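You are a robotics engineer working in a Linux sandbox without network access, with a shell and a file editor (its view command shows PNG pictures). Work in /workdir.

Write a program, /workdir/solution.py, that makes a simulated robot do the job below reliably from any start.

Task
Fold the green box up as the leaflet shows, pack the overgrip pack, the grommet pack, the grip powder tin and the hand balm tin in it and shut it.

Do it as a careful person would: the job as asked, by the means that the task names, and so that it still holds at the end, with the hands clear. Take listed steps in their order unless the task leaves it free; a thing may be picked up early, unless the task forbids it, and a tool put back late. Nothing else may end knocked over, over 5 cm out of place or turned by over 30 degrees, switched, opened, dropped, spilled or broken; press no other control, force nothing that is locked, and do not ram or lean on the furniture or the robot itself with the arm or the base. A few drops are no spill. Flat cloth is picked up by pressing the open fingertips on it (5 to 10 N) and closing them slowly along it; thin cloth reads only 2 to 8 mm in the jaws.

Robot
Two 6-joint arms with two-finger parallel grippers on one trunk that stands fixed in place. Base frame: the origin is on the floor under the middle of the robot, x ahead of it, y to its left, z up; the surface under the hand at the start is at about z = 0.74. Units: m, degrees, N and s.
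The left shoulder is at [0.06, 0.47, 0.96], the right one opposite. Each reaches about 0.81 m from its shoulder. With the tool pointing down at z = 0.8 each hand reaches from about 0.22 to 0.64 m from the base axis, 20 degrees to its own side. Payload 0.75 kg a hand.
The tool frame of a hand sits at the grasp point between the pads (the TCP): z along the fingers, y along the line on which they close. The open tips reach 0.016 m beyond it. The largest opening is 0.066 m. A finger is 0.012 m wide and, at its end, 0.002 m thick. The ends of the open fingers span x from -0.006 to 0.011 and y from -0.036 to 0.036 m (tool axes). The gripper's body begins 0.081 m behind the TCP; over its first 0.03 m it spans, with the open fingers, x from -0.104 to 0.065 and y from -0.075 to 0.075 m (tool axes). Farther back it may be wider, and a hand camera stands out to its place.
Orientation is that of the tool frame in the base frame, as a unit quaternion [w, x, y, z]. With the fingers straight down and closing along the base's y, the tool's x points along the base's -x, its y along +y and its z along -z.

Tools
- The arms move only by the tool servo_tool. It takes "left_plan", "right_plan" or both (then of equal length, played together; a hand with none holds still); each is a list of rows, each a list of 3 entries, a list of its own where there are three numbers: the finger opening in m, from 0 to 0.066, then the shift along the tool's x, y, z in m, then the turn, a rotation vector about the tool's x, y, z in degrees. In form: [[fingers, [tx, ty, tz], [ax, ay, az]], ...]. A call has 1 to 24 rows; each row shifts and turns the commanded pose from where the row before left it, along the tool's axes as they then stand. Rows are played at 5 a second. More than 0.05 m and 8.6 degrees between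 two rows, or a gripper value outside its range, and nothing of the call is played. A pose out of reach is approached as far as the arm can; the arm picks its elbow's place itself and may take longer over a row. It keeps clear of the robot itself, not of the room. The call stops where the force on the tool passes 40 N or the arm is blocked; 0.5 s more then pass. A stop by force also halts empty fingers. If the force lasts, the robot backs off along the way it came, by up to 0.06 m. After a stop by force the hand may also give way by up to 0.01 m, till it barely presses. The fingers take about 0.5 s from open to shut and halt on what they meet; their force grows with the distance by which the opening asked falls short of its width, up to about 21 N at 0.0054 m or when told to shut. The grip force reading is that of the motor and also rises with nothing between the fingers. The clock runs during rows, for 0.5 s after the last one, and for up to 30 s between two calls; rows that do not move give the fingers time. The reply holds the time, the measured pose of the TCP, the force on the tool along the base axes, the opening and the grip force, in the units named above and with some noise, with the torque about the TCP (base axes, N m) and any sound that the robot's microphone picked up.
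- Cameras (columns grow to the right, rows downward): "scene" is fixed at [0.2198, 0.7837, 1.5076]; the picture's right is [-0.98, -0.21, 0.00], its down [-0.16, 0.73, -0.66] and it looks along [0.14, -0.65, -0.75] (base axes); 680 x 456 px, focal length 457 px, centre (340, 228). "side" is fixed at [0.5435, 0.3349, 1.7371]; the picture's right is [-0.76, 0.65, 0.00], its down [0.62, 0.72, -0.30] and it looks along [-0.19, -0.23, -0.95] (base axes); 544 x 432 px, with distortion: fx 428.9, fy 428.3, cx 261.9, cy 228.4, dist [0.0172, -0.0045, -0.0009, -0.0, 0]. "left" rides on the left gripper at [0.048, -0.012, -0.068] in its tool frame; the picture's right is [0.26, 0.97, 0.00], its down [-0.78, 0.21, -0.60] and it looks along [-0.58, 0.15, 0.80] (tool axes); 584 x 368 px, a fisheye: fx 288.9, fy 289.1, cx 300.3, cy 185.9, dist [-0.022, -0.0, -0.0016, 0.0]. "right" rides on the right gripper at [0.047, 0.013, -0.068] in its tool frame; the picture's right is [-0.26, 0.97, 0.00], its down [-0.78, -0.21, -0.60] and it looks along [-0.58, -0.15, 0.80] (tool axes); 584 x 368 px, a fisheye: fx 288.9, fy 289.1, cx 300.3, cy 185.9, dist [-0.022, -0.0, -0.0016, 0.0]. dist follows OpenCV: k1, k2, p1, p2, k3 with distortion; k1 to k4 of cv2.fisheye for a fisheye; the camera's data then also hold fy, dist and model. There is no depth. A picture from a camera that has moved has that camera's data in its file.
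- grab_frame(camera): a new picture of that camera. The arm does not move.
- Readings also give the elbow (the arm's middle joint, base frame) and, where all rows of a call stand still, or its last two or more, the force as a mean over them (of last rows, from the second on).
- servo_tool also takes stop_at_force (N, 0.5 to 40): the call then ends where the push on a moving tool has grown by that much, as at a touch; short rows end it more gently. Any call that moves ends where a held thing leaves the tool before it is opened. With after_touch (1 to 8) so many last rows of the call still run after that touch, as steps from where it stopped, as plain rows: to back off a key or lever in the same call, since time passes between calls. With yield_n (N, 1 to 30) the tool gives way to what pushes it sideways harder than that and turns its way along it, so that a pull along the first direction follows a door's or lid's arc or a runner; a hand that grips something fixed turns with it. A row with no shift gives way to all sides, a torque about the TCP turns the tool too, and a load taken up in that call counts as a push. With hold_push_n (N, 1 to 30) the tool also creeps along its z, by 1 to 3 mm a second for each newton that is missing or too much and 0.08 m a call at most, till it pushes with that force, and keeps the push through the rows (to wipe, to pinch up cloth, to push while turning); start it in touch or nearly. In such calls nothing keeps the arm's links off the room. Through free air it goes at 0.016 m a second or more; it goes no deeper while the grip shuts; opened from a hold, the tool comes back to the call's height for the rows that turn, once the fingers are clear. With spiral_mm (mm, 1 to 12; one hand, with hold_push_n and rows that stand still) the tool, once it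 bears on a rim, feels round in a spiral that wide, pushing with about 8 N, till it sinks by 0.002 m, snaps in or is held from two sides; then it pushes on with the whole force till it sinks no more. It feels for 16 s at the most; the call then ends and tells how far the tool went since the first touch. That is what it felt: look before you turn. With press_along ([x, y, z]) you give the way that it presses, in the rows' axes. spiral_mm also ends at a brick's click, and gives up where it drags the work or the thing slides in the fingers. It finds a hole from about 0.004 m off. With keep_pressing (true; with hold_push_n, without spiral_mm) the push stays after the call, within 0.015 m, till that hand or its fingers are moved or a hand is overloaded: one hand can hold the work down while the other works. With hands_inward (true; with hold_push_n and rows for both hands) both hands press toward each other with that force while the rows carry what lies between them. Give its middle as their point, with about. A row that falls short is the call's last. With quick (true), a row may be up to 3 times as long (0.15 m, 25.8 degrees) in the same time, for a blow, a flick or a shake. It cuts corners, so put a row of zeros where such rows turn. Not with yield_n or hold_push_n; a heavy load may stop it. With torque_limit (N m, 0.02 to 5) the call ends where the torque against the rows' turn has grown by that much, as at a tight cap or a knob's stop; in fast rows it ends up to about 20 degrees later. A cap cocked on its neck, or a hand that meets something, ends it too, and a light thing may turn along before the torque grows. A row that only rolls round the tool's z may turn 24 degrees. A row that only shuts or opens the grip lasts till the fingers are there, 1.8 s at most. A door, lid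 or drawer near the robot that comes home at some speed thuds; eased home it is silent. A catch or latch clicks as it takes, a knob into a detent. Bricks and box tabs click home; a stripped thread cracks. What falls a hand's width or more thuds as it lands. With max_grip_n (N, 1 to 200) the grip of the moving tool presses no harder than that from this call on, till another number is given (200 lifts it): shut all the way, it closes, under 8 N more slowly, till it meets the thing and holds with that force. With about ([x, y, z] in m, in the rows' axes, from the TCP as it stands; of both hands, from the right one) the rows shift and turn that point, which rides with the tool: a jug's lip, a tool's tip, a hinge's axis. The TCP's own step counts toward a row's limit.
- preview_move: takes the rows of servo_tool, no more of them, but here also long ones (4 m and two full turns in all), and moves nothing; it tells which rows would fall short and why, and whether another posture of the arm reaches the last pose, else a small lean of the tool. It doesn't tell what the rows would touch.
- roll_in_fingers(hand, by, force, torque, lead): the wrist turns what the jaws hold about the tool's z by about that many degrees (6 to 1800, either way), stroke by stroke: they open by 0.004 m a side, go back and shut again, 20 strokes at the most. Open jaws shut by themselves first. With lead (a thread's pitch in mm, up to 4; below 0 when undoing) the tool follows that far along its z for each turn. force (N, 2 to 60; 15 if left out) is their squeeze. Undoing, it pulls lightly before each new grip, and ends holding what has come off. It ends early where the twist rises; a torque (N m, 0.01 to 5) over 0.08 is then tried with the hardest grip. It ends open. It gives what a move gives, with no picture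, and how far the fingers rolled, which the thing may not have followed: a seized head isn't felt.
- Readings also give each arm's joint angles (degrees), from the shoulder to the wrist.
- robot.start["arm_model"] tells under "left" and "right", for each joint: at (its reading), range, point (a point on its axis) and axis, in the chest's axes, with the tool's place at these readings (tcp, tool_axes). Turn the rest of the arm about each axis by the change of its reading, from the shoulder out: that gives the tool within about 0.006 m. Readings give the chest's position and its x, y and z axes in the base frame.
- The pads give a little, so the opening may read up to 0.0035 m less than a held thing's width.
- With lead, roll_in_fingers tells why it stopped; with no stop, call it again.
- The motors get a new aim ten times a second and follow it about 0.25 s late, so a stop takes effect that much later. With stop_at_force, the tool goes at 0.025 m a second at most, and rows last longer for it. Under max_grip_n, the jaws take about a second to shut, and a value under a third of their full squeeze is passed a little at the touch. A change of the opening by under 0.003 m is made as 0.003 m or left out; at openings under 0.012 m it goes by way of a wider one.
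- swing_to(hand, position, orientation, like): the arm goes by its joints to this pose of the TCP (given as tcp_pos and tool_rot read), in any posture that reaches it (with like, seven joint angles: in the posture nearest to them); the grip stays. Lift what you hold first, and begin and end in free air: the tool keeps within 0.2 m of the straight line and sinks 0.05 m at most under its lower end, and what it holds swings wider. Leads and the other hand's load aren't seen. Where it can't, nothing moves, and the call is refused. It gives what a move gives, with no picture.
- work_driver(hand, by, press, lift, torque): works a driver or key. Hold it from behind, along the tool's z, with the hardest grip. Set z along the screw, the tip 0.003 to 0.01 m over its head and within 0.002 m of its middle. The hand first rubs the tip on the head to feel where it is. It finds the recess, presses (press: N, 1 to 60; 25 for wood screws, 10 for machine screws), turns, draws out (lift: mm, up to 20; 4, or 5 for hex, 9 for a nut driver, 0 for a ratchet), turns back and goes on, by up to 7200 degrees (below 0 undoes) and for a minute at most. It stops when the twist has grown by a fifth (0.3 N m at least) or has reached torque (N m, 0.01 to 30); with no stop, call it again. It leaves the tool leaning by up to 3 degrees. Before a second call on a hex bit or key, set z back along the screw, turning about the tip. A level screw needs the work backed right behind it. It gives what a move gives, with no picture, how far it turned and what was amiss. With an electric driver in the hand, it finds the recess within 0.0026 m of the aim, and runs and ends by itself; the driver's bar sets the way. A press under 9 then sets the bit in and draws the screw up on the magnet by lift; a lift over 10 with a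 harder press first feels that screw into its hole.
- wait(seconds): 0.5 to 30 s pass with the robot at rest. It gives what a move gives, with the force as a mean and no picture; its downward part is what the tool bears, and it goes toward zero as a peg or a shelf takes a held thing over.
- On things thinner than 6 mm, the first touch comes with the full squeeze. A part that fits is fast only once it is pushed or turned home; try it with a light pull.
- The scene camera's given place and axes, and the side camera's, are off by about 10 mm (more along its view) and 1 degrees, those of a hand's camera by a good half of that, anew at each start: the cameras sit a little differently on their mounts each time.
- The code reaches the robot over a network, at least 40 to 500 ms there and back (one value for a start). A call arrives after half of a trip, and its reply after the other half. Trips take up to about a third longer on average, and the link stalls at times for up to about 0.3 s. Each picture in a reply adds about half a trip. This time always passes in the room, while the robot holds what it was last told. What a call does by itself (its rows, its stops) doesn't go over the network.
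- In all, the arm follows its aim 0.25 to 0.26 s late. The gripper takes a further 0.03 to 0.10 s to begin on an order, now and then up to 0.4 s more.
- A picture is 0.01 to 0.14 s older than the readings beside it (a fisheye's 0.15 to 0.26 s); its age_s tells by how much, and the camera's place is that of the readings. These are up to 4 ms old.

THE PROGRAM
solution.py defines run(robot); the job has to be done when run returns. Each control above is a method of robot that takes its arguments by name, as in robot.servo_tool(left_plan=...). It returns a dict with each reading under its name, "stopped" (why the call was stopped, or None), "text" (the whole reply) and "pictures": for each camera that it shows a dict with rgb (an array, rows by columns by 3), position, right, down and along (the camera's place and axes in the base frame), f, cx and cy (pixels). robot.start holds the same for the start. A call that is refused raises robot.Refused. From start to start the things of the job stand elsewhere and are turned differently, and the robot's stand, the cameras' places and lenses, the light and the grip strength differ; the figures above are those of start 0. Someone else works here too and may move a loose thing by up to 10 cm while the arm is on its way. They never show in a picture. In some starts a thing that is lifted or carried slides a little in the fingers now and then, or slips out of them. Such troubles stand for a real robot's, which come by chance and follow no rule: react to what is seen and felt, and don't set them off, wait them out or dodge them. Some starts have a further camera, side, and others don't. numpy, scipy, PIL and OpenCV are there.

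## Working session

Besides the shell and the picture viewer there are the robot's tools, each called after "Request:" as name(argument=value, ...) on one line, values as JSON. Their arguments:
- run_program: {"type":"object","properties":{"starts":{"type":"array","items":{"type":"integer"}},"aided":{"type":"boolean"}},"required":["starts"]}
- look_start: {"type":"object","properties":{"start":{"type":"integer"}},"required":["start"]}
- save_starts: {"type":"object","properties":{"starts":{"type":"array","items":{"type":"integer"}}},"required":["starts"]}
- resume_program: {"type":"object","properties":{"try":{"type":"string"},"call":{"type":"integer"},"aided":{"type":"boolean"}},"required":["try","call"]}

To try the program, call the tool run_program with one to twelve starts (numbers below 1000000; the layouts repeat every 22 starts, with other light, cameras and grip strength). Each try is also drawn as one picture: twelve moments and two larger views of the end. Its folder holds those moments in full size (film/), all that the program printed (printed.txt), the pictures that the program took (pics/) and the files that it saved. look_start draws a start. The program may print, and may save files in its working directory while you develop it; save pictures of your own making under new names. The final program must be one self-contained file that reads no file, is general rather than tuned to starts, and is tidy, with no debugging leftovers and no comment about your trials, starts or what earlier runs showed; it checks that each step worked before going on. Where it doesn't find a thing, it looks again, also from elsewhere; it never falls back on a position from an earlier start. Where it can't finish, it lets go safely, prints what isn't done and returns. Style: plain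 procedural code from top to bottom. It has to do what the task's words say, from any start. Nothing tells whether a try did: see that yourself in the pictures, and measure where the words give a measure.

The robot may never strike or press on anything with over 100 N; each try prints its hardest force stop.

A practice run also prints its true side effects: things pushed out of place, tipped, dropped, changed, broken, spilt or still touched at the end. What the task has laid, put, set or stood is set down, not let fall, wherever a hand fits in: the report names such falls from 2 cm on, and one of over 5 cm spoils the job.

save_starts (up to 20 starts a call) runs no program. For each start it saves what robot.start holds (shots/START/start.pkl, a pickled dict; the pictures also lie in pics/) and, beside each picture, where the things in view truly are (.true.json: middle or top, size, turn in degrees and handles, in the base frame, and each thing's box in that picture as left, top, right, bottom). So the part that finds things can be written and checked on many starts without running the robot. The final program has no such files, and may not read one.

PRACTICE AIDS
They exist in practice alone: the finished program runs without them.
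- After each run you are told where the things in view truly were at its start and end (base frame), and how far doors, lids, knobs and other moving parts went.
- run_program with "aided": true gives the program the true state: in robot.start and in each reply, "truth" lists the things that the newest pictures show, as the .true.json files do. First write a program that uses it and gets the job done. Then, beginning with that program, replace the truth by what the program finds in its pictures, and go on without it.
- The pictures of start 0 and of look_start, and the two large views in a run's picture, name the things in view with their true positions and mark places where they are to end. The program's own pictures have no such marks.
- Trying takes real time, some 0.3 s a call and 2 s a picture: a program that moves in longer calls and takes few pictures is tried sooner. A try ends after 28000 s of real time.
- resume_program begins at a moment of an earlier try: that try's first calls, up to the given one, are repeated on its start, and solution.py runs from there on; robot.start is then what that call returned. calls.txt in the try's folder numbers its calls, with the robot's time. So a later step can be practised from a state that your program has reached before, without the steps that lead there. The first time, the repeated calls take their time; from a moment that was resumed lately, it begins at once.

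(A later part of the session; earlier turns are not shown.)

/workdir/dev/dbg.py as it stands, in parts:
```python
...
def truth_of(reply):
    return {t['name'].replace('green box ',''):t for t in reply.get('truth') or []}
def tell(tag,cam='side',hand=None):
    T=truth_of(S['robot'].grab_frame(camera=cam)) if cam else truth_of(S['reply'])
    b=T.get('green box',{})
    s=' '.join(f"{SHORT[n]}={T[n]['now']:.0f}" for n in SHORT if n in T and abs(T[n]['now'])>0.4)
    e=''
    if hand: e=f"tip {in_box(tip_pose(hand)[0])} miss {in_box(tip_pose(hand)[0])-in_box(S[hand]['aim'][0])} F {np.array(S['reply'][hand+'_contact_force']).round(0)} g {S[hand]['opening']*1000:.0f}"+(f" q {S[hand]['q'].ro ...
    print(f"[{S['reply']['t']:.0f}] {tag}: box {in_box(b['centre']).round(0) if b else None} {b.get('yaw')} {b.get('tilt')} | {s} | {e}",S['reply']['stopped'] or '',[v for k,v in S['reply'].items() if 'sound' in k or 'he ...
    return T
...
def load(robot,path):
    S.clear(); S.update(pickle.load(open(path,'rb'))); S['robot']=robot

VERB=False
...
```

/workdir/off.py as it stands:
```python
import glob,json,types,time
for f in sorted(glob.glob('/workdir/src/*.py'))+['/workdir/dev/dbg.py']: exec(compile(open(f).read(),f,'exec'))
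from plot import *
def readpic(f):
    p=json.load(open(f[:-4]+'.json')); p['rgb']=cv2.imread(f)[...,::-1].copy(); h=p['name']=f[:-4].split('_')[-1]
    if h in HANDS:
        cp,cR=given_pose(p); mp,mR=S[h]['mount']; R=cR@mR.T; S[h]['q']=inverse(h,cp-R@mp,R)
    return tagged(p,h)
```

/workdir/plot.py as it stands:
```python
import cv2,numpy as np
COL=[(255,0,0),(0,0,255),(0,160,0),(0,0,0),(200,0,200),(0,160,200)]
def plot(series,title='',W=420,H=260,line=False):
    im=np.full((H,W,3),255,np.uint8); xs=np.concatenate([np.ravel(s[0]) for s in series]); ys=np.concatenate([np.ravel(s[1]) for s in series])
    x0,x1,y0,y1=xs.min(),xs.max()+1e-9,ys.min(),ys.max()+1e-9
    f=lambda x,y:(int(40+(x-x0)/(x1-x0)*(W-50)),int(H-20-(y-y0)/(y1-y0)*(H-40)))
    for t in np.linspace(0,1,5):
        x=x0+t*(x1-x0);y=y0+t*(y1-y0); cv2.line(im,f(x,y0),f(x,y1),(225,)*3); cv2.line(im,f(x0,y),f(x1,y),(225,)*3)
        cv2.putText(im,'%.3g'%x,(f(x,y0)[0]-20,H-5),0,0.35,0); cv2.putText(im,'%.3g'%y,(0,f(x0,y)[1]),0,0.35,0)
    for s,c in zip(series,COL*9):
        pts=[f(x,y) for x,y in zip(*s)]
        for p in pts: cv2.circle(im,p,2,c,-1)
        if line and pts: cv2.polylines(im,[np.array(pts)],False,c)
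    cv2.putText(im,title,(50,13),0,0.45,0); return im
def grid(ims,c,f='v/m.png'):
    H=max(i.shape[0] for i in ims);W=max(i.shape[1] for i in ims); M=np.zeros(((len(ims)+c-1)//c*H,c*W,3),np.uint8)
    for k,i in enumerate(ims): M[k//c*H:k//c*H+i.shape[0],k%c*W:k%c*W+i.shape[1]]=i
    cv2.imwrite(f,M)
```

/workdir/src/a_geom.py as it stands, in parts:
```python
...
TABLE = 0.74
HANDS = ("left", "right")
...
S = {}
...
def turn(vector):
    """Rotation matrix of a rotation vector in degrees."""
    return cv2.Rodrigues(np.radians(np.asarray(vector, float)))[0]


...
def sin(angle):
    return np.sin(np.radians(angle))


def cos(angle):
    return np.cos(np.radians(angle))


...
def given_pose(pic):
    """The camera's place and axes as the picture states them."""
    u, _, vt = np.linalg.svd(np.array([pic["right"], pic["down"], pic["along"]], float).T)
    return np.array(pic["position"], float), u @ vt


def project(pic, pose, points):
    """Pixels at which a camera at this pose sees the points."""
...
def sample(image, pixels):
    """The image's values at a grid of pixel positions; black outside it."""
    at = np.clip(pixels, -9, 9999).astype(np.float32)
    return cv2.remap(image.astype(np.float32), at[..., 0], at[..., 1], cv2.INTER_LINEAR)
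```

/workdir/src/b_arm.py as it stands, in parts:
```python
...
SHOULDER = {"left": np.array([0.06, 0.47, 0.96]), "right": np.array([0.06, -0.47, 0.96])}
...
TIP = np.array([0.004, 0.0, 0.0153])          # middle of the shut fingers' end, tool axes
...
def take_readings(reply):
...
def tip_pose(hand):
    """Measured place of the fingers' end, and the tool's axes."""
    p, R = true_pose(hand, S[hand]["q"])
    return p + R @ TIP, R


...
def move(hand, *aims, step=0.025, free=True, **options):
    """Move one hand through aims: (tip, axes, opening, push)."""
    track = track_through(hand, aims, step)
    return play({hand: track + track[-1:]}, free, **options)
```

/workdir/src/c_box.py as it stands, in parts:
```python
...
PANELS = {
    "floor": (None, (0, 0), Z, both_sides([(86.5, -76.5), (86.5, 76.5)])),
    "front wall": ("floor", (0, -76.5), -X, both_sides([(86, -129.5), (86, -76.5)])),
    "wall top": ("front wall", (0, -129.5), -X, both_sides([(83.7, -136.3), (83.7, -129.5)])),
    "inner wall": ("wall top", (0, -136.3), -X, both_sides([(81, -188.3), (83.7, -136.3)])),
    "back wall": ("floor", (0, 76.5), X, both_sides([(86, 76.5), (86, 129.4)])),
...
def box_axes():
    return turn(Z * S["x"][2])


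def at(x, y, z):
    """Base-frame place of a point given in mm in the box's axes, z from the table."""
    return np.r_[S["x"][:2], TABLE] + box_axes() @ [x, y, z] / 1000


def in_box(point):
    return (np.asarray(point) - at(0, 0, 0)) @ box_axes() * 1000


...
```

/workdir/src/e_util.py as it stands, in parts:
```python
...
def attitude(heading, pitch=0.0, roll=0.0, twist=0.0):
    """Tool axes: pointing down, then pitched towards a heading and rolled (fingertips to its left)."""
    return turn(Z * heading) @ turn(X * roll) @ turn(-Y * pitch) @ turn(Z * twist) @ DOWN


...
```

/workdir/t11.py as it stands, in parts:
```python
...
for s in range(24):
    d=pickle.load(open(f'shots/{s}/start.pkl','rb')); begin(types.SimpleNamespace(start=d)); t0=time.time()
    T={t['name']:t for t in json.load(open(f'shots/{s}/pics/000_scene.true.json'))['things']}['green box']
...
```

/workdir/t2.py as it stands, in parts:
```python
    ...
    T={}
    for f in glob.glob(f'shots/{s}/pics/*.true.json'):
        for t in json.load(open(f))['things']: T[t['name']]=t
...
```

View /workdir/start0/pics/000_scene.png

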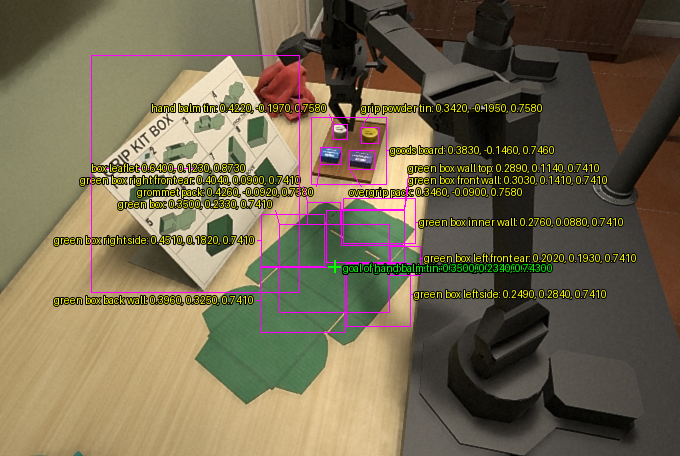

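View /workdir/start0/pics/000_side.png

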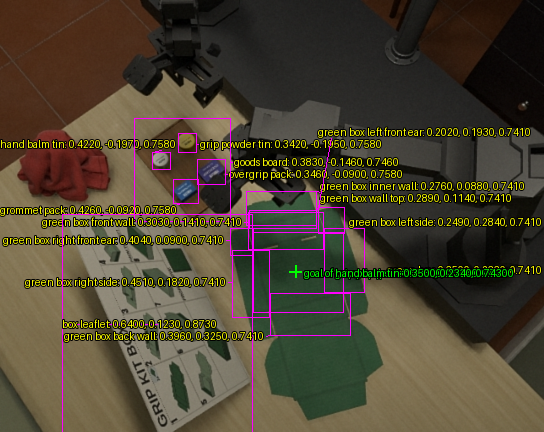

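```bash
cd /workdir; ls v runs runs/006_start1 shots/1 shots/1/pics; python3 -c "
import json
t=json.load(open('shots/1/pics/'+[f for f in __import__('os').listdir('shots/1/pics') if 'side.true' in f][0]))
for a in (t if isinstance(t,list) else t.get('things',t)): print(a)
"
```

```text
runs:
003_start0
004_start1
005_start1
005_start20
006_start1
007_start1

runs/006_start1:
calls.txt
film
film.png
pics
printed.txt
s1.pkl
solution.py

shots/1:
pics
start.pkl

shots/1/pics:
000_left.json
000_left.png
000_left.true.json
000_right.json
000_right.png
000_right.true.json
000_scene.json
000_scene.png
000_scene.true.json
000_side.json
000_side.png
000_side.true.json

v:
m.png
scene0.png
scene1.png
scene2.png
scene3.png
{'name': 'green box', 'centre': [0.375, 0.03, 0.741], 'size': [0.173, 0.153, 0.003], 'yaw': 4.0, 'tilt': 0, 'foot_top_z': [0.74, 0.743], 'box': [181, 197, 259, 279]}
{'name': 'overgrip pack', 'centre': [0.418, -0.375, 0.758], 'size': [0.056, 0.04, 0.021], 'yaw': 148.0, 'tilt': 0, 'foot_top_z': [0.748, 0.769], 'box': [409, 201, 443, 237]}
{'name': 'green box inside', 'top': [0.374, 0.032, 0.743], 'size': [0.146, 0.116], 'yaw': 4.0}
{'name': 'grommet pack', 'centre': [0.35, -0.332, 0.758], 'size': [0.047, 0.035, 0.02], 'yaw': 148.0, 'tilt': 0, 'foot_top_z': [0.748, 0.768], 'box': [391, 237, 420, 267]}
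{'name': 'grip powder tin', 'centre': [0.475, -0.287, 0.758], 'size': [0.044, 0.044, 0.02], 'yaw': 148.0, 'tilt': 0, 'foot_top_z': [0.748, 0.768], 'box': [369, 178, 393, 201]}
{'name': 'hand balm tin', 'centre': [0.407, -0.244, 0.758], 'size': [0.04, 0.04, 0.02], 'yaw': 148.0, 'tilt': 0, 'foot_top_z': [0.748, 0.768], 'box': [349, 211, 371, 233]}
{'name': 'green box left side', 'centre': [0.262, 0.022, 0.741], 'moves': 'turns', 'axis': [-0.07, 1.0, 0.0], 'pivot': [0.288, 0.024, 0.741], 'now': -0.0, 'shut_open': [90.0, 0.0], 'box': [182, 276, 259, 306]}
{'name': 'green box front wall', 'centre': [0.382, -0.073, 0.741], 'moves': 'turns', 'axis': [-1.0, -0.07, 0.0], 'pivot': [0.38, -0.046, 0.741], 'now': -0.0, 'shut_open': [90.0, 0.0], 'box': [258, 191, 287, 277]}
{'name': 'green box back wall', 'centre': [0.367, 0.133, 0.741], 'moves': 'turns', 'axis': [1.0, 0.07, 0.0], 'pivot': [0.369, 0.106, 0.741], 'now': -0.0, 'shut_open': [90.0, 0.0], 'box': [153, 205, 182, 279]}
{'name': 'goods board', 'centre': [0.415, -0.308, 0.746], 'size': [0.15, 0.24, 0.012], 'yaw': 148.0, 'tilt': 0, 'foot_top_z': [0.74, 0.752], 'box': [319, 160, 463, 286]}
{'name': 'green box wall top', 'centre': [0.384, -0.103, 0.741], 'moves': 'turns', 'axis': [-1.0, -0.07, 0.0], 'pivot': [0.384, -0.099, 0.741], 'now': -0.0, 'shut_open': [90.0, 0.0], 'box': [284, 192, 291, 274]}
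{'name': 'green box left front ear', 'centre': [0.269, -0.08, 0.741], 'handles': [[0.281, -0.102, 0.741]], 'moves': 'turns', 'axis': [-1.0, -0.07, 0.0], 'pivot': [0.266, -0.051, 0.741], 'now': -0.0, 'shut_open': [90.0, 0.0], 'box': [258, 277, 290, 302]}
{'name': 'green box right side', 'centre': [0.487, 0.038, 0.741], 'moves': 'turns', 'axis': [0.07, -1.0, 0.0], 'pivot': [0.461, 0.036, 0.741], 'now': -0.0, 'shut_open': [90.0, 0.0], 'box': [185, 168, 256, 191]}
{'name': 'green box left back ear', 'centre': [0.255, 0.125, 0.741], 'handles': [[0.264, 0.148, 0.741]], 'moves': 'turns', 'axis': [1.0, 0.07, 0.0], 'pivot': [0.256, 0.095, 0.741], 'now': 0.0, 'shut_open': [90.0, 0.0], 'box': [151, 280, 183, 305]}
{'name': 'green box inner wall', 'centre': [0.386, -0.132, 0.741], 'handles': [[0.387, -0.15, 0.741]], 'moves': 'turns', 'axis': [-1.0, -0.07, 0.0], 'pivot': [0.384, -0.106, 0.741], 'now': -0.0, 'shut_open': [90.0, 0.0], 'box': [287, 192, 318, 274]}
{'name': 'green box right front ear', 'centre': [0.494, -0.064, 0.741], 'handles': [[0.492, -0.087, 0.741]], 'moves': 'turns', 'axis': [-1.0, -0.07, 0.0], 'pivot': [0.493, -0.035, 0.741], 'now': -0.0, 'shut_open': [90.0, 0.0], 'box': [255, 168, 285, 191]}
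```

```bash
cd /workdir; cat > dev/x3.py <<'EOF'
def run(robot):
    global VERB
    load(robot,'/workdir/runs/006_start1/s1.pkl')
    yaw=S['x'][2]
    move('right',(at(0,-55,8),),(at(0,-55,6.5),None,None,-12*Z),step=0.005,free=False); tell('press',None,'right')
    g=0.05
    # finger 1 = tool +y (box +y at heading yaw); leading corner is tool +x
    def aim(x,y,z,psi,rho,finger,push=None,pitch=0):
        R=attitude(yaw+psi,pitch,rho)
        c=np.array([0.0105,finger*(g/2+0.001),0.016])-TIP
        return (at(x,y,z)-R@c,R,g,push if push is not None else 0*Z)
    def corners():
        p,R=tip_pose('left'); return [in_box(p+R@(np.array([0.0105,f*(g/2+0.001),0.016])-TIP)).round(1) for f in(1,-1)]
    n=-box_axes()[:,0]
    move('left',aim(148,60,60,10,-3,1),aim(148,60,15,10,-3,1)); tell(f'above {corners()}',None,'left')
    move('left',aim(148,60,3,10,-3,1),aim(148,60,0,10,-3,1,-3*Z),step=0.004,free=False); tell(f'down {corners()}',None,'left')
    move('left',aim(140,60,0,10,-3,1,-2*Z),aim(138,60,0,10,-3,1,-1*Z+3*n),step=0.004,free=False); tell(f'in {corners()}','left','left')
    move('left',aim(137,60,10,10,8,1,3*n),step=0.005,free=False); tell(f'up {corners()}','left','left')
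    move('left',aim(137,60,10,-6,8,1,3*n),aim(134,10,4,-10,8,-1,0*n),step=0.005,free=False); tell(f'under {corners()}','left','left')
    move('left',aim(128,10,12,0,0,-1),step=0.005,free=False); tell(f'lift {corners()}','left','left')
    robot.grab_frame(camera='right')
    def arc(a):
        r=40
        if a<80: return aim(86.5+53*cos(a),10,max(12,53*sin(a)-12),0,0,-1)
        return aim(86.5+r*cos(a)+1.5*sin(a),10,1.5+r*sin(a)-1.5*cos(a),0,0,-1)
    last=30
    for top in (45,70,90,110,130):
        move('left',*[arc(a) for a in range(last,top+1,5)],step=0.01,free=False); tell(f'to {top} {corners()}',None,'left')
        last=max(20,top-50)
        move('left',*[arc(a) for a in range(top,last-1,-10)],step=0.01,free=False); tell(f'back {last}',None)
        take_readings(robot.wait(seconds=3)); tell('waited',None)
    robot.grab_frame(camera='right');robot.grab_frame(camera='scene')
    take_readings(robot.wait(seconds=20)); tell('waited',None)
EOF
./mk dev/x3.py
```

```text
(no output)
```

Request:
resume_program(try="006_start1", call=35, aided=true)

```text
start 1: the program ran to its end; ended at 60 s after 1 calls; force stops 0; side effects: kit box is still touched; picture: runs/008_start1/film.png
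truly, at the start (base frame, m): green box middle [0.375, 0.03, 0.741], turned 4.0 degrees; overgrip pack middle [0.418, -0.375, 0.758], turned 148.0 degrees; green box inside top [0.374, 0.032, 0.743], turned 4.0 degrees; grommet pack middle [0.35, -0.332, 0.758], turned 148.0 degrees; grip powder tin middle [0.475, -0.287, 0.758], turned 148.0 degrees; hand balm tin middle [0.407, -0.244, 0.758], turned 148.0 degrees; green box left side middle [0.262, 0.022, 0.741], turned to -0.0 degrees (shut 90.0, open 0.0); green box front wall middle [0.382, -0.073, 0.741], turned to -0.0 degrees (shut 90.0, open 0.0); green box back wall middle [0.367, 0.133, 0.741], turned to -0.0 degrees (shut 90.0, open 0.0); goods board middle [0.415, -0.308, 0.746], turned 148.0 degrees; green box wall top middle [0.384, -0.103, 0.741], turned to -0.0 degrees (shut 90.0, open 0.0); green box left front ear middle [0.269, -0.08, 0.741], turned to -0.0 degrees (shut 90.0, open 0.0); green box right side middle [0.487, 0.038, 0.741], turned to -0.0 degrees (shut 90.0, open 0.0); green box left back ear middle [0.255, 0.125, 0.741], turned to 0.0 degrees (shut 90.0, open 0.0); green box inner wall middle [0.386, -0.132, 0.741], turned to -0.0 degrees (shut 90.0, open 0.0); green box right front ear middle [0.494, -0.064, 0.741], turned to -0.0 degrees (shut 90.0, open 0.0)
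truly, at the end (base frame, m): green box middle [0.375, 0.03, 0.741], turned 4.0 degrees; overgrip pack middle [0.418, -0.375, 0.758], turned 148.0 degrees; green box inside top [0.374, 0.032, 0.743], turned 4.0 degrees; grommet pack middle [0.35, -0.332, 0.758], turned 148.0 degrees; grip powder tin middle [0.475, -0.287, 0.758], turned 148.0 degrees; hand balm tin middle [0.407, -0.244, 0.758], turned 148.0 degrees; green box front wall middle [0.382, -0.073, 0.741], turned to 0.0 degrees (shut 90.0, open 0.0); green box wall top middle [0.384, -0.103, 0.741], turned to 0.0 degrees (shut 90.0, open 0.0); green box inner wall middle [0.386, -0.132, 0.741], turned to 0.0 degrees (shut 90.0, open 0.0); green box right side middle [0.487, 0.038, 0.741], turned to 0.0 degrees (shut 90.0, open 0.0); green box right back ear middle [0.48, 0.14, 0.742], turned to -0.0 degrees (shut 90.0, open 0.0); green box right front ear middle [0.494, -0.064, 0.741], turned to 0.0 degrees (shut 90.0, open 0.0); green box left front ear middle [0.269, -0.08, 0.741], turned to 0.0 degrees (shut 90.0, open 0.0); green box left side middle [0.262, 0.022, 0.741], turned to 0.0 degrees (shut 90.0, open 0.0); green box back wall middle [0.367, 0.133, 0.741], turned to -0.0 degrees (shut 90.0, open 0.0); green box right lid wing middle [0.462, 0.241, 0.742], turned to 0.0 degrees (shut 90.0, open 0.0)
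truly, parts that move: green box left side turns from 90 (shut) to 0 (open) degrees: -0 at the start, -0 to -0 on the way, 0 at the end; green box front wall turns from 90 (shut) to 0 (open) degrees: -0 at the start, -0 to -0 on the way, 0 at the end; green box back wall turns from 90 (shut) to 0 (open) degrees: -0 at the start, -0 to -0 on the way, -0 at the end; green box wall top turns from 90 (shut) to 0 (open) degrees: -0 at the start, -0 to -0 on the way, 0 at the end; green box left front ear turns from 90 (shut) to 0 (open) degrees: -0 at the start, -0 to -0 on the way, 0 at the end; green box right side turns from 90 (shut) to 0 (open) degrees: -0 at the start, -0 to -0 on the way, 0 at the end; green box left back ear turns from 90 (shut) to 0 (open) degrees: 0 at the start, 0 to 0 on the way, 0 at the end; green box inner wall turns from 90 (shut) to 0 (open) degrees: -0 at the start, -0 to -0 on the way, 0 at the end
[60] press: box [-2.  2.  1.] 4.0 0 |  | tip [  0.7 -56.8   6.4] miss [ 0.7 -1.8 -0.1] F [ 8.  4. 15.] g 66  
Traceback (most recent call last):
  File "solution.py", line 571, in g
    try: f(robot)
         ~^^^^^^^
  File "solution.py", line 590, in run
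    move('left',aim(148,60,60,10,-3,1),aim(148,60,15,10,-3,1)); tell(f'above {corners()}',None,'left')
    ~~~~^^^^^^^^^^^^^^^^^^^^^^^^^^^^^^^^^^^^^^^^^^^^^^^^^^^^^^
  File "solution.py", line 262, in move
    return play({hand: track + track[-1:]}, free, **options)
  File "solution.py", line 229, in play
    raise RuntimeError(f"the {hand} hand does not reach")
RuntimeError: the left hand does not reach

================================================================================================================================================================================================================================================================================================================================================================================================================================================================================================================================================================================================================================================================================================================================================================================================================================================================================================================================================================================================================================================================================================================================================================================================================================================================================================================================================================================================================================================================================================================================================================================================================================================================
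```

```bash
cd /workdir; ./out
```

```text
/workdir/runs/008_start1 13:49
[60] press: box [-2. 2. 1.] 4.0 0 | | tip [ 0.7 -56.8 6.4] miss [ 0.7 -1.8 -0.1] F [ 8. 4. 15.] g 66 
Traceback (most recent call last):
 File "solution.py", line 571, in g
 try: f(robot)
 ~^^^^^^^
 File "solution.py", line 590, in run
 move('left',aim(148,60,60,10,-3,1),aim(148,60,15,10,-3,1)); tell(f'above {corners()}',None,'left')
 ~~~~^^^^^^^^^^^^^^^^^^^^^^^^^^^^^^^^^^^^^^^^^^^^^^^^^^^^^^
 File "solution.py", line 262, in move
 return play({hand: track + track[-1:]}, free, **options)
 File "solution.py", line 229, in play
 raise RuntimeError(f"the {hand} hand does not reach")
RuntimeError: the left hand does not reach
```

```bash
cd /workdir; cat > t13.py <<'EOF'
exec(open('off.py').read())
import pickle
L={}
for s in range(24):
    T={}
    for f in glob.glob(f'shots/{s}/pics/*.true.json'):
        t=json.load(open(f))
        for a in (t if isinstance(t,list) else t.get('things',t)): T[a['name']]=a
    L[s]=T
pickle.dump(L,open('layouts.pkl','wb'))
print({n for s in L for n in L[s] if 'green' not in n})
print(L[0].get('box leaflet'))
ims=[]
for s in range(22):
    T=L[s]; im=np.full((250,400,3),255,np.uint8)
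    f=lambda p:(int(220-p[1]*300),int(250-p[0]*300))
    def rect(a,c):
        R=turn(Z*a['yaw']); pts=[f(np.array(a['centre'])+R@[sx*a['size'][0]/2,sy*a['size'][1]/2,0]) for sx,sy in((1,1),(1,-1),(-1,-1),(-1,1))]
        cv2.polylines(im,[np.array(pts)],True,c)
    b=T['green box']; R=turn(Z*b['yaw'])
    for _,_,_,o in PANELS.values(): cv2.polylines(im,[np.array([f(np.array(b['centre'])+R@[x/1e3,y/1e3,0]) for x,y in o])],True,(0,150,0))
    for n,a in T.items():
        if 'green' not in n and 'size' in a and 'centre' in a: rect(a,(0,0,200) if 'leaf' in n else (100,50,0))
    cv2.line(im,f((.18,-1)),f((.18,1)),0)
    for h in HANDS: cv2.circle(im,f(SHOULDER[h]),int(.595*300),(180,)*3)
    cv2.putText(im,str(s),(5,15),0,.5,0); ims.append(im)
    l=T.get('box leaflet'); print(s,b['centre'][:2],b['yaw'],l and (l['centre'][:2],l['yaw']),T['goods board']['centre'][:2],T['goods board']['yaw'])
grid(ims,4)
EOF
python3 t13.py
```

```text
{'red t-shirt', 'hand balm tin', 'box leaflet', 'goods board', 'grommet pack', 'overgrip pack', 'grip powder tin'}
{'name': 'box leaflet', 'centre': [0.64, 0.123, 0.873], 'size': [0.42, 0.193, 0.265], 'yaw': -102.0, 'tilt': 0, 'foot_top_z': [0.74, 1.005], 'box': [99, 161, 382, 404]}
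0 [0.35, 0.233] -27.0 ([0.64, 0.123], -102.0) [0.383, -0.146] -2.0
1 [0.375, 0.03] 4.0 None [0.415, -0.308] 148.0
2 [0.409, 0.314] 8.0 None [0.38, -0.072] 153.0
3 [0.34, 0.171] -3.0 None [0.417, -0.214] -129.0
4 [0.35, 0.266] 9.0 None [0.344, -0.089] -170.0Traceback (most recent call last):
  File "/workdir/t13.py", line 27, in <module>
    l=T.get('box leaflet'); print(s,b['centre'][:2],b['yaw'],l and (l['centre'][:2],l['yaw']),T['goods board']['centre'][:2],T['goods board']['yaw'])
                                                                                              ~^^^^^^^^^^^^^^^
KeyError: 'goods board'
```

View /workdir/v/m.png

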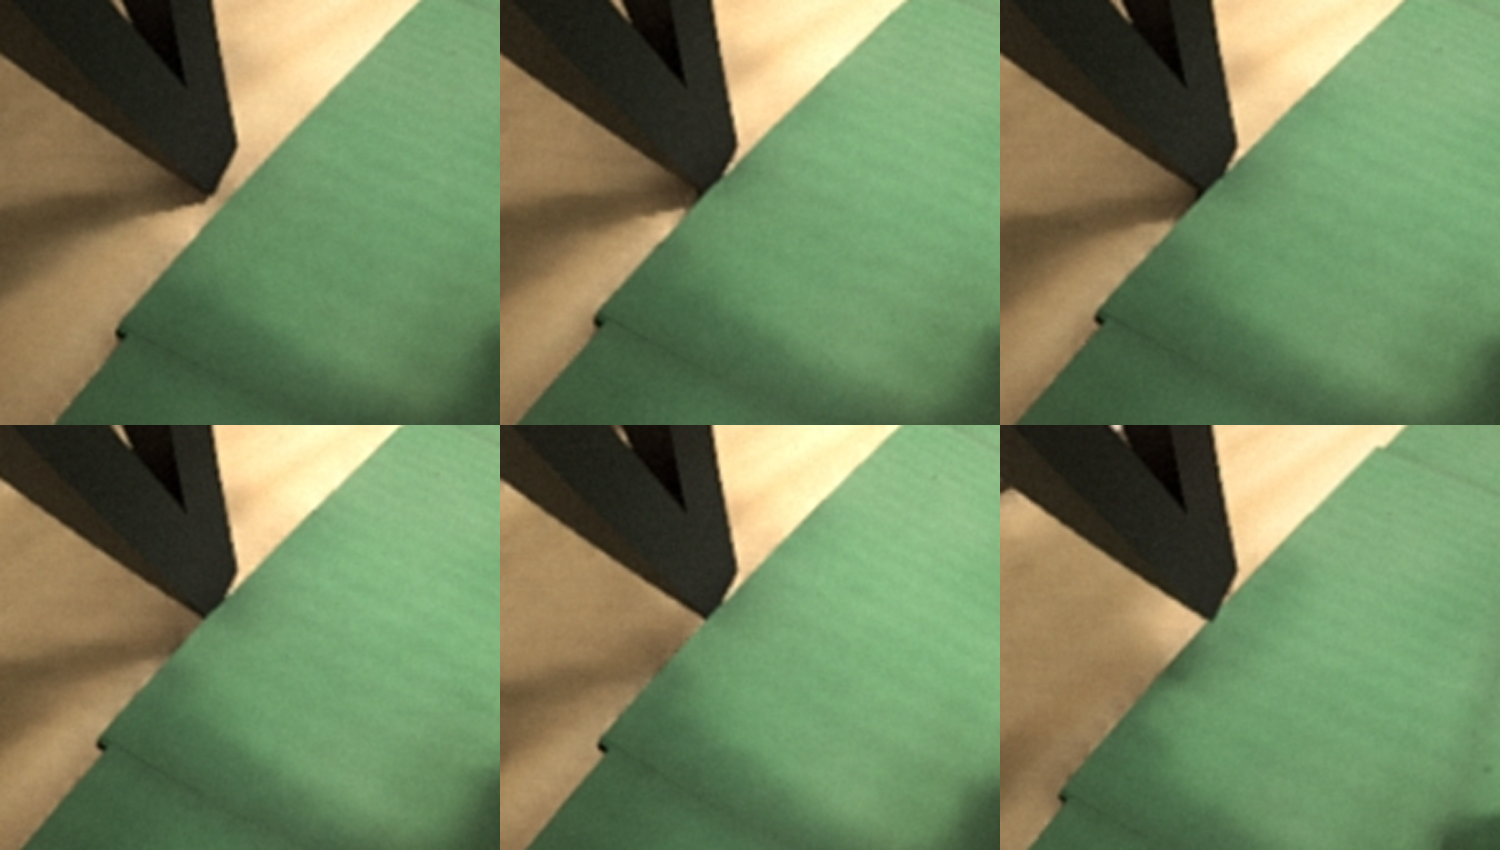

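```bash
cd /workdir; cat > t13.py <<'EOF'
exec(open('off.py').read())
import pickle
L=pickle.load(open('layouts.pkl','rb'))
ims=[]
for s in range(22):
    st=pickle.load(open(f'shots/{s}/start.pkl','rb')); pic=st['pictures']['side']
    gy,gx=np.meshgrid((220-np.arange(380))/300,(240-np.arange(230))/300)
    im=np.clip(sample(pic['rgb'],project(pic,given_pose(pic),np.stack([gx,gy,0*gx+TABLE],-1)))[...,::-1]*1.4,0,255).astype(np.uint8).copy()
    T=L[s]
    f=lambda p:(int(220-p[1]*300),int(240-p[0]*300))
    for x in(.18,.6): cv2.line(im,f((x,-1)),f((x,1)),(0,255,255))
    cv2.line(im,f((0,0)),f((1,0)),(0,255,255))
    for h in HANDS: cv2.circle(im,f(SHOULDER[h]),int(.595*300),(255,0,255))
    cv2.putText(im,str(s),(5,15),0,.6,(0,0,255),2); ims.append(im)
    l=T.get('box leaflet'); b=T['green box']
    if l: print(s,b['centre'][:2],b['yaw'],l['centre'][:2],l['yaw'])
grid(ims,4)
EOF
python3 t13.py
```

```text
0 [0.35, 0.233] -27.0 [0.64, 0.123] -102.0
```

View /workdir/v/m.png

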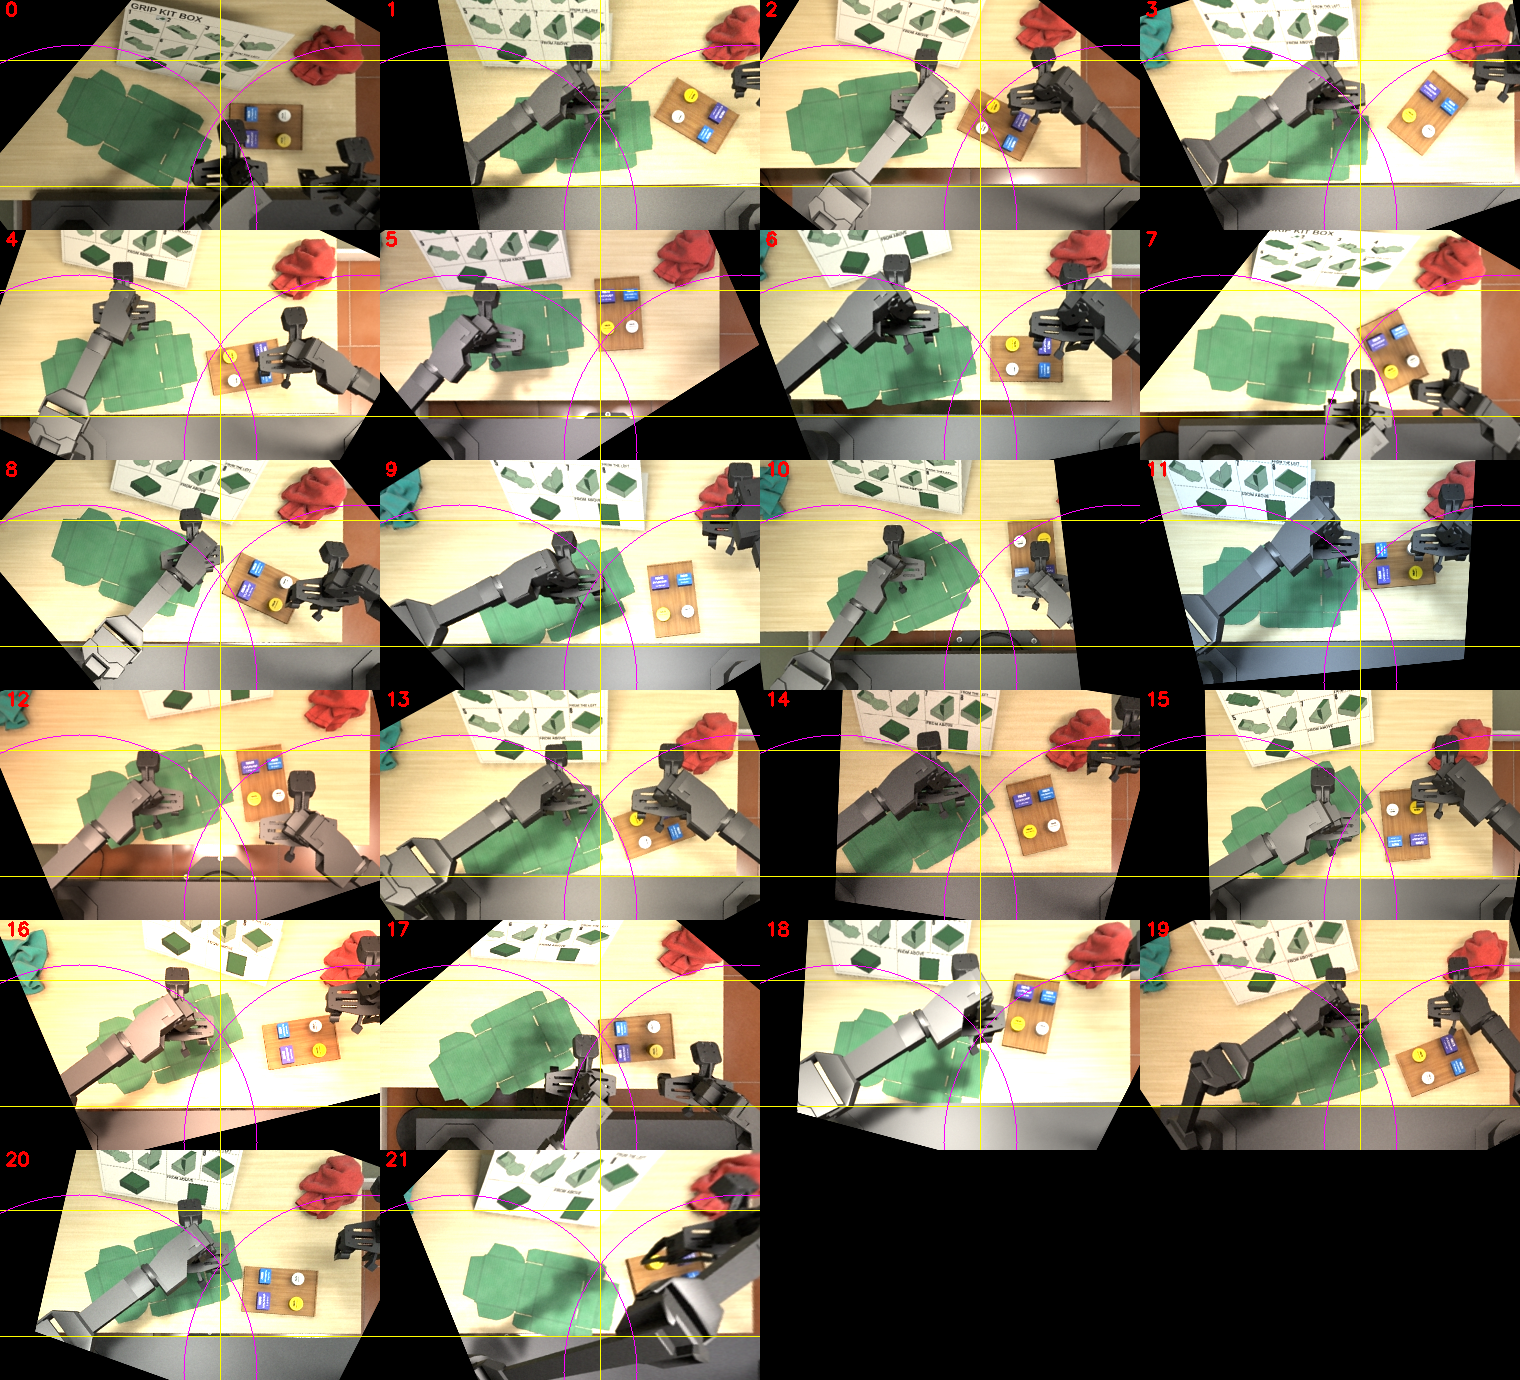

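```bash
cd /workdir; cat > dev/x3.py <<'EOF'
def run(robot):
    global VERB
    load(robot,'/workdir/runs/006_start1/s1.pkl')
    yaw=S['x'][2]
    move('right',(at(0,-55,8),),(at(0,-55,6.5),None,None,-15*Z),step=0.005,free=False); tell('press',None,'right')
    g=0.04
    RL=attitude(yaw-90,15,-5)
    s=np.sign(RL[:,1]@box_axes()[:,0])
    c=np.array([0.0105,s*g/2,0.016])-TIP
    def aim(x,z,push=0*Z): return (at(x,40,z)-RL@c,RL,g,push)
    def corner():
        p,R=tip_pose('left'); return in_box(p+R@c).round(1)
    ex=box_axes()[:,0]
    def arc(a,f,r=52): return aim(86.5+r*cos(a),0.5+r*sin(a),-f*(ex*cos(a)+Z*sin(a)))
    for top,da,f in((10,5,4),(10,5,8),(20,10,8),(30,10,8),(40,10,8),(60,10,8)):
        move('left',aim(146,20)); move('left',aim(146,8),step=0.005)
        move('left',aim(146,0,-3*Z),aim(142,0,-3*Z),aim(139,0,-2*Z-f*ex),step=0.003,free=False); tell(f'in {corner()}',None,'left')
        move('left',*[arc(a,f) for a in range(0,top+1,da)],step=0.02,free=False); tell(f'up {top,f} {corner()}',None,'left')
        a=[]
        for i in range(6):
            take_readings(robot.wait(seconds=0.5)); a.append(truth_of(S['reply'])['right side']['now'])
        print(a)
        move('left',arc(top,0,65)); T=tell('released',None)
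        if T['right side']['now']>8: break
    # go under and fold
    def under(a,r=44): return aim(86.5+r*cos(a)+1.5*sin(a),1.5+r*sin(a)-1.5*cos(a))
    move('left',aim(150,20),aim(150,3),aim(135,3),step=0.005,free=False); tell('under',None)
    last=30
    for top in (50,70,90,110,130,150):
        move('left',*[under(a) if a>75 else aim(86.5+53*cos(a),53*sin(a)-12) for a in range(last,top+1,5)],step=0.01,free=False); tell(f'to {top} {corner()}',None,'left')
        last=max(20,top-60)
        move('left',*[under(a) if a>75 else aim(86.5+53*cos(a),53*sin(a)-12) for a in range(top,last-1,-10)],step=0.01,free=False); tell(f'back {last}',None)
        take_readings(robot.wait(seconds=3)); tell('waited',None)
    robot.grab_frame(camera='right');robot.grab_frame(camera='scene')
    take_readings(robot.wait(seconds=20)); tell('waited',None)
EOF
sed -i 's/g=0.04/g=0.066/' dev/x3.py; ./mk dev/x3.py
```

```text
(no output)
```

Request:
resume_program(try="006_start1", call=35, aided=true)

```text
start 1: the program ran to its end; ended at 232 s after 89 calls; force stops 0; side effects: kit box is still touched; picture: runs/009_start1/film.png
truly, at the start (base frame, m): green box middle [0.375, 0.03, 0.741], turned 4.0 degrees; overgrip pack middle [0.418, -0.375, 0.758], turned 148.0 degrees; green box inside top [0.374, 0.032, 0.743], turned 4.0 degrees; grommet pack middle [0.35, -0.332, 0.758], turned 148.0 degrees; grip powder tin middle [0.475, -0.287, 0.758], turned 148.0 degrees; hand balm tin middle [0.407, -0.244, 0.758], turned 148.0 degrees; green box left side middle [0.262, 0.022, 0.741], turned to -0.0 degrees (shut 90.0, open 0.0); green box front wall middle [0.382, -0.073, 0.741], turned to -0.0 degrees (shut 90.0, open 0.0); green box back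 wall middle [0.367, 0.133, 0.741], turned to -0.0 degrees (shut 90.0, open 0.0); goods board middle [0.415, -0.308, 0.746], turned 148.0 degrees; green box wall top middle [0.384, -0.103, 0.741], turned to -0.0 degrees (shut 90.0, open 0.0); green box left front ear middle [0.269, -0.08, 0.741], turned to -0.0 degrees (shut 90.0, open 0.0); green box right side middle [0.487, 0.038, 0.741], turned to -0.0 degrees (shut 90.0, open 0.0); green box left back ear middle [0.255, 0.125, 0.741], turned to 0.0 degrees (shut 90.0, open 0.0); green box inner wall middle [0.386, -0.132, 0.741], turned to -0.0 degrees (shut 90.0, open 0.0); green box right front ear middle [0.494, -0.064, 0.741], turned to -0.0 degrees (shut 90.0, open 0.0)
truly, at the end (base frame, m): green box middle [0.371, 0.03, 0.741], turned 6.0 degrees; overgrip pack middle [0.418, -0.375, 0.758], turned 148.0 degrees; green box inside top [0.37, 0.031, 0.743], turned 6.0 degrees; grommet pack middle [0.35, -0.332, 0.758], turned 148.0 degrees; grip powder tin middle [0.475, -0.287, 0.758], turned 148.0 degrees; hand balm tin middle [0.407, -0.244, 0.758], turned 148.0 degrees; green box front wall middle [0.381, -0.073, 0.742], turned to 0.0 degrees (shut 90.0, open 0.0); green box wall top middle [0.383, -0.103, 0.742], turned to -0.0 degrees (shut 90.0, open 0.0); green box right side middle [0.483, 0.041, 0.742], turned to 0.1 degrees (shut 90.0, open 0.0); green box inner wall middle [0.386, -0.132, 0.742], turned to -0.0 degrees (shut 90.0, open 0.0); green box right back ear middle [0.473, 0.143, 0.742], turned to -0.0 degrees (shut 90.0, open 0.0); green box back wall middle [0.361, 0.133, 0.741], turned to -0.0 degrees (shut 90.0, open 0.0); green box right front ear middle [0.493, -0.061, 0.742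], turned to -0.0 degrees (shut 90.0, open 0.0); green box left front ear middle [0.268, -0.083, 0.741], turned to 0.0 degrees (shut 90.0, open 0.0); green box left side middle [0.258, 0.019, 0.741], turned to 0.0 degrees (shut 90.0, open 0.0); green box right lid wing middle [0.453, 0.243, 0.742], turned to 0.0 degrees (shut 90.0, open 0.0)
truly, parts that move: green box left side turns from 90 (shut) to 0 (open) degrees: -0 at the start, -0 to -0 on the way, 0 at the end; green box front wall turns from 90 (shut) to 0 (open) degrees: -0 at the start, -0 to -0 on the way, 0 at the end; green box back wall turns from 90 (shut) to 0 (open) degrees: -0 at the start, -0 to -0 on the way, -0 at the end; green box wall top turns from 90 (shut) to 0 (open) degrees: -0 at the start, -0 to -0 on the way, -0 at the end; green box left front ear turns from 90 (shut) to 0 (open) degrees: -0 at the start, -0 to -0 on the way, 0 at the end; green box right side turns from 90 (shut) to 0 (open) degrees: -0 at the start, -0 to 7.4 on the way, 0.1 at the end; green box left back ear turns from 90 (shut) to 0 (open) degrees: 0 at the start, 0 to 0 on the way, -0 at the end; green box inner wall turns from 90 (shut) to 0 (open) degrees: -0 at the start, -0 to -0 on the way, -0 at the end
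.1]: box [-6.  3.  1.] 6.0 0 |  | tip [54.1 32.4 50.3] miss [-1.2 -1.5 -0.4] F [ 17. -15.  -4.] g 66  
[176] back 30: box [-6.  3.  1.] 6.0 0 |  |   
[180] waited: box [-6.  3.  1.] 6.0 0 |  |   
[184] to 110 [72.  38.2 42.5]: box [-6.  3.  1.] 6.0 0 |  | tip [39.3 32.3 47.7] miss [-0.9 -1.6 -0.9] F [ 16. -14.  -5.] g 66  
[187] back 50: box [-6.  3.  1.] 6.0 0 |  |   
[190] waited: box [-6.  3.  1.] 6.0 0 |  |   
[195] to 130 [60.6 40.  36.4]: box [-6.  3.  1.] 6.0 0 |  | tip [27.9 33.6 41.6] miss [ 1.2 -0.3  0.2] F [ 16. -14.  -5.] g 66  
[197] back 70: box [-6.  3.  1.] 6.0 0 |  |   
[201] waited: box [-6.  3.  1.] 6.0 0 |  |   
[205] to 150 [55.9 42.1 30.2]: box [-6.  3.  1.] 6.0 0 |  | tip [23.4 35.3 35.5] miss [7.  1.4 5.4] F [5. 1. 7.] g 66  
[207] back 90: box [-6.  3.  1.] 6.0 0 |  |   
[211] waited: box [-6.  3.  1.] 6.0 0 |  |   
[232] waited: box [-6.  3.  1.] 6.0 0 |  |   
=============================================================================================================================================================================================================================================================================================================================================================================================================================================================================================================================================================================================================================================================================================================================================================================================================================================================================================================================================================================================================================================================================================================================================================================================================================================================================================================================================================================================================================================================================================================================================================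===================================================================================================
```

```bash
cd /workdir; ./out
```

```text
/workdir/runs/009_start1 13:54
[60] press: box [-2. 2. 1.] 4.0 0 | | tip [ 1.1 -56.6 6.4] miss [ 1.1 -1.6 -0.1] F [10. 8. 16.] g 66 
[66] in [139.4 39.7 0.8]: box [-2. 2. 1.] 4.0 0 | | tip [106.7 33.7 6. ] miss [ 0.4 -0.2 0.8] F [ 22. -14. -7.] g 66 
[67] up (10, 4) [138.1 40.6 7.2]: box [-3. 2. 1.] 4.0 0 | RS=7 | tip [105.4 34.7 12.5] miss [ 0.4 0.8 -2.3] F [ 25. -15. -9.] g 66 
[7.3, 7.4, 7.4, 7.4, 7.4, 7.4]
[75] released: box [-4. 3. 1.] 5.0 0 | | 
[80] in [137.4 39. 0.9]: box [-4. 3. 1.] 5.0 0 | | tip [104.8 33.1 6.3] miss [-1.6 -0.8 1.1] F [ 26. -14. -5.] g 66 
[81] up (10, 8) [135.2 41.4 5.3]: box [-6. 3. 1.] 5.0 0 | RS=5 | tip [102.6 35.3 10.7] miss [-2.5 1.4 -4. ] F [ 23. -14. -9.] g 66 
[5.2, 5.3, 5.5, 5.7, 5.9, 6.1]
[90] released: box [-6. 3. 1.] 6.0 0 | | 
[94] in [134.6 39.3 0.7]: box [-6. 3. 1.] 6.0 0 | | tip [101.9 33.5 6.5] miss [-4.4 -0.4 1.2] F [ 24. -15. -6.] g 66 
[96] up (20, 8) [122.5 38.1 10.2]: box [-6. 3. 1.] 6.0 0 | | tip [89.9 32.5 16.3] miss [-12.8 -1.4 -7.2] F [ 17. -13. -7.] g 66 
[0.2, 0.2, 0.2, 0.2, 0.2, 0.2]
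[104] released: box [-6. 3. 1.] 6.0 0 | | 
[109] in [134.8 38.7 0.9]: box [-6. 3. 1.] 6.0 0 | | tip [102.1 32.9 6.6] miss [-4.2 -1. 1.4] F [15. -9. -4.] g 66 
[111] up (30, 8) [120.2 38.4 15.5]: box [-6. 3. 1.] 6.0 0 | | tip [87.6 32.9 21.6] miss [-11.3 -1.1 -10.1] F [ 21. -16. -7.] g 66 
[0.2, 0.2, 0.2, 0.2, 0.2, 0.2]
[119] released: box [-6. 3. 1.] 6.0 0 | | 
[124] in [134.7 39.5 0.6]: box [-6. 3. 1.] 6.0 0 | | tip [102. 33.6 6.2] miss [-4.3 -0.3 1. ] F [ 23. -15. -2.] g 66 
[125] up (40, 8) [115.1 40.3 21.7]: box [-6. 3. 1.] 6.0 0 | | tip [82.5 34.4 27.8] miss [-11.1 0.5 -11.4] F [ 20. -17. -6.] g 66 
[0.2, 0.2, 0.2, 0.2, 0.2, 0.2]
[134] released: box [-6. 3. 1.] 6.0 0 | | 
[138] in [134.9 39.1 0.7]: box [-6. 3. 1.] 6.0 0 | | tip [102.2 33.3 6.2] miss [-4.1 -0.6 1. ] F [ 22. -14. -4.] g 66 
[141] up (60, 8) [103. 41.2 32.4]: box [-6. 3. 1.] 6.0 0 | | tip [70.4 35.3 38.3] miss [ -9.4 1.3 -12.4] F [ 20. -16. -5.] g 66 
[0.1, 0.1, 0.1, 0.1, 0.1, 0.1]
[149] released: box [-6. 3. 1.] 6.0 0 | | 
[153] under: box [-6. 3. 1.] 6.0 0 | | 
[155] to 50 [119.2 39.5 27. ]: box [-6. 3. 1.] 6.0 0 | | tip [86.6 33.3 32.3] miss [-1.3 -0.6 -1.6] F [ 20. -16. -6.] g 66 
[157] back 20: box [-6. 3. 1.] 6.0 0 | | 
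[161] waited: box [-6. 3. 1.] 6.0 0 | | 
[164] to 70 [103.7 39.8 36.9]: box [-6. 3. 1.] 6.0 0 | | tip [71. 33.7 42.1] miss [-1. -0.2 -0.9] F [ 18. -16. -4.] g 66 
[166] back 20: box [-6. 3. 1.] 6.0 0 | | 
[170] waited: box [-6. 3. 1.] 6.0 0 | | 
[174] to 90 [86.8 38.5 45.1]: box [-6. 3. 1.] 6.0 0 | | tip [54.1 32.4 50.3] miss [-1.2 -1.5 -0.4] F [ 17. -15. -4.] g 66 
[176] back 30: box [-6. 3. 1.] 6.0 0 | | 
[180] waited: box [-6. 3. 1.] 6.0 0 | | 
[184] to 110 [72. 38.2 42.5]: box [-6. 3. 1.] 6.0 0 | | tip [39.3 32.3 47.7] miss [-0.9 -1.6 -0.9] F [ 16. -14. -5.] g 66 
[187] back 50: box [-6. 3. 1.] 6.0 0 | | 
[190] waited: box [-6. 3. 1.] 6.0 0 | | 
[195] to 130 [60.6 40. 36.4]: box [-6. 3. 1.] 6.0 0 | | tip [27.9 33.6 41.6] miss [ 1.2 -0.3 0.2] F [ 16. -14. -5.] g 66 
[197] back 70: box [-6. 3. 1.] 6.0 0 | | 
[201] waited: box [-6. 3. 1.] 6.0 0 | | 
[205] to 150 [55.9 42.1 30.2]: box [-6. 3. 1.] 6.0 0 | | tip [23.4 35.3 35.5] miss [7. 1.4 5.4] F [5. 1. 7.] g 66 
[207] back 90: box [-6. 3. 1.] 6.0 0 | | 
[211] waited: box [-6. 3. 1.] 6.0 0 | | 
[232] waited: box [-6. 3. 1.] 6.0 0 | | 
```

```bash
cd /workdir; cat > dev/x3.py <<'EOF'
def run(robot):
    global VERB
    load(robot,'/workdir/runs/006_start1/s1.pkl')
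    yaw=S['x'][2]
    move('right',(at(-10,-30,30),),(at(-10,-30,8),),(at(-10,-30,6.5),None,None,-18*Z),step=0.005,free=False); tell('press',None,'right')
    g=0.066
    RL=attitude(yaw-90,20,-5)
    s=np.sign(RL[:,1]@box_axes()[:,0])
    c=np.array([0.0105,s*g/2,0.016])-TIP
    def aim(x,z,push=0*Z): return (at(x,15,z)-RL@c,RL,g,push)
    def corner():
        p,R=tip_pose('left'); return in_box(p+R@c).round(1)
    ex=box_axes()[:,0]
    def arc(a,f,r=52): return aim(86.5+r*cos(a),0.5+r*sin(a),-f*(ex*cos(a)+0.5*Z*sin(a)))
    f=5
    move('left',aim(146,20)); move('left',aim(146,8),step=0.005)
    move('left',aim(146,0,-3*Z),aim(142,0,-3*Z),aim(139,0,-2*Z-f*ex),step=0.003,free=False); tell(f'in {corner()}',None,'left')
    for a in range(5,61,5):
        move('left',arc(a,f),step=0.02,free=False); T=tell(f'up {a} {corner()}','left')
        if a>10 and T['right side']['now']<a-15: break
    move('left',arc(a,0,65)); T=tell('released',None)
    if T['right side']['now']<8: return
    def under(a,r=44): return aim(86.5+r*cos(a)+1.5*sin(a),1.5+r*sin(a)-1.5*cos(a))
    move('left',aim(150,40),aim(150,3),aim(135,3),step=0.005,free=False); tell('under',None)
    last=30
    for top in (50,70,90,110,130):
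        move('left',*[under(a) if a>75 else aim(86.5+53*cos(a),53*sin(a)-12) for a in range(last,top+1,5)],step=0.01,free=False); tell(f'to {top} {corner()}',None)
        last=max(20,top-60)
        move('left',*[under(a) if a>75 else aim(86.5+53*cos(a),53*sin(a)-12) for a in range(top,last-1,-10)],step=0.01,free=False); tell(f'back {last}',None)
    robot.grab_frame(camera='right');robot.grab_frame(camera='scene')
    take_readings(robot.wait(seconds=20)); tell('waited',None)
EOF
./mk dev/x3.py
```

```text
(no output)
```

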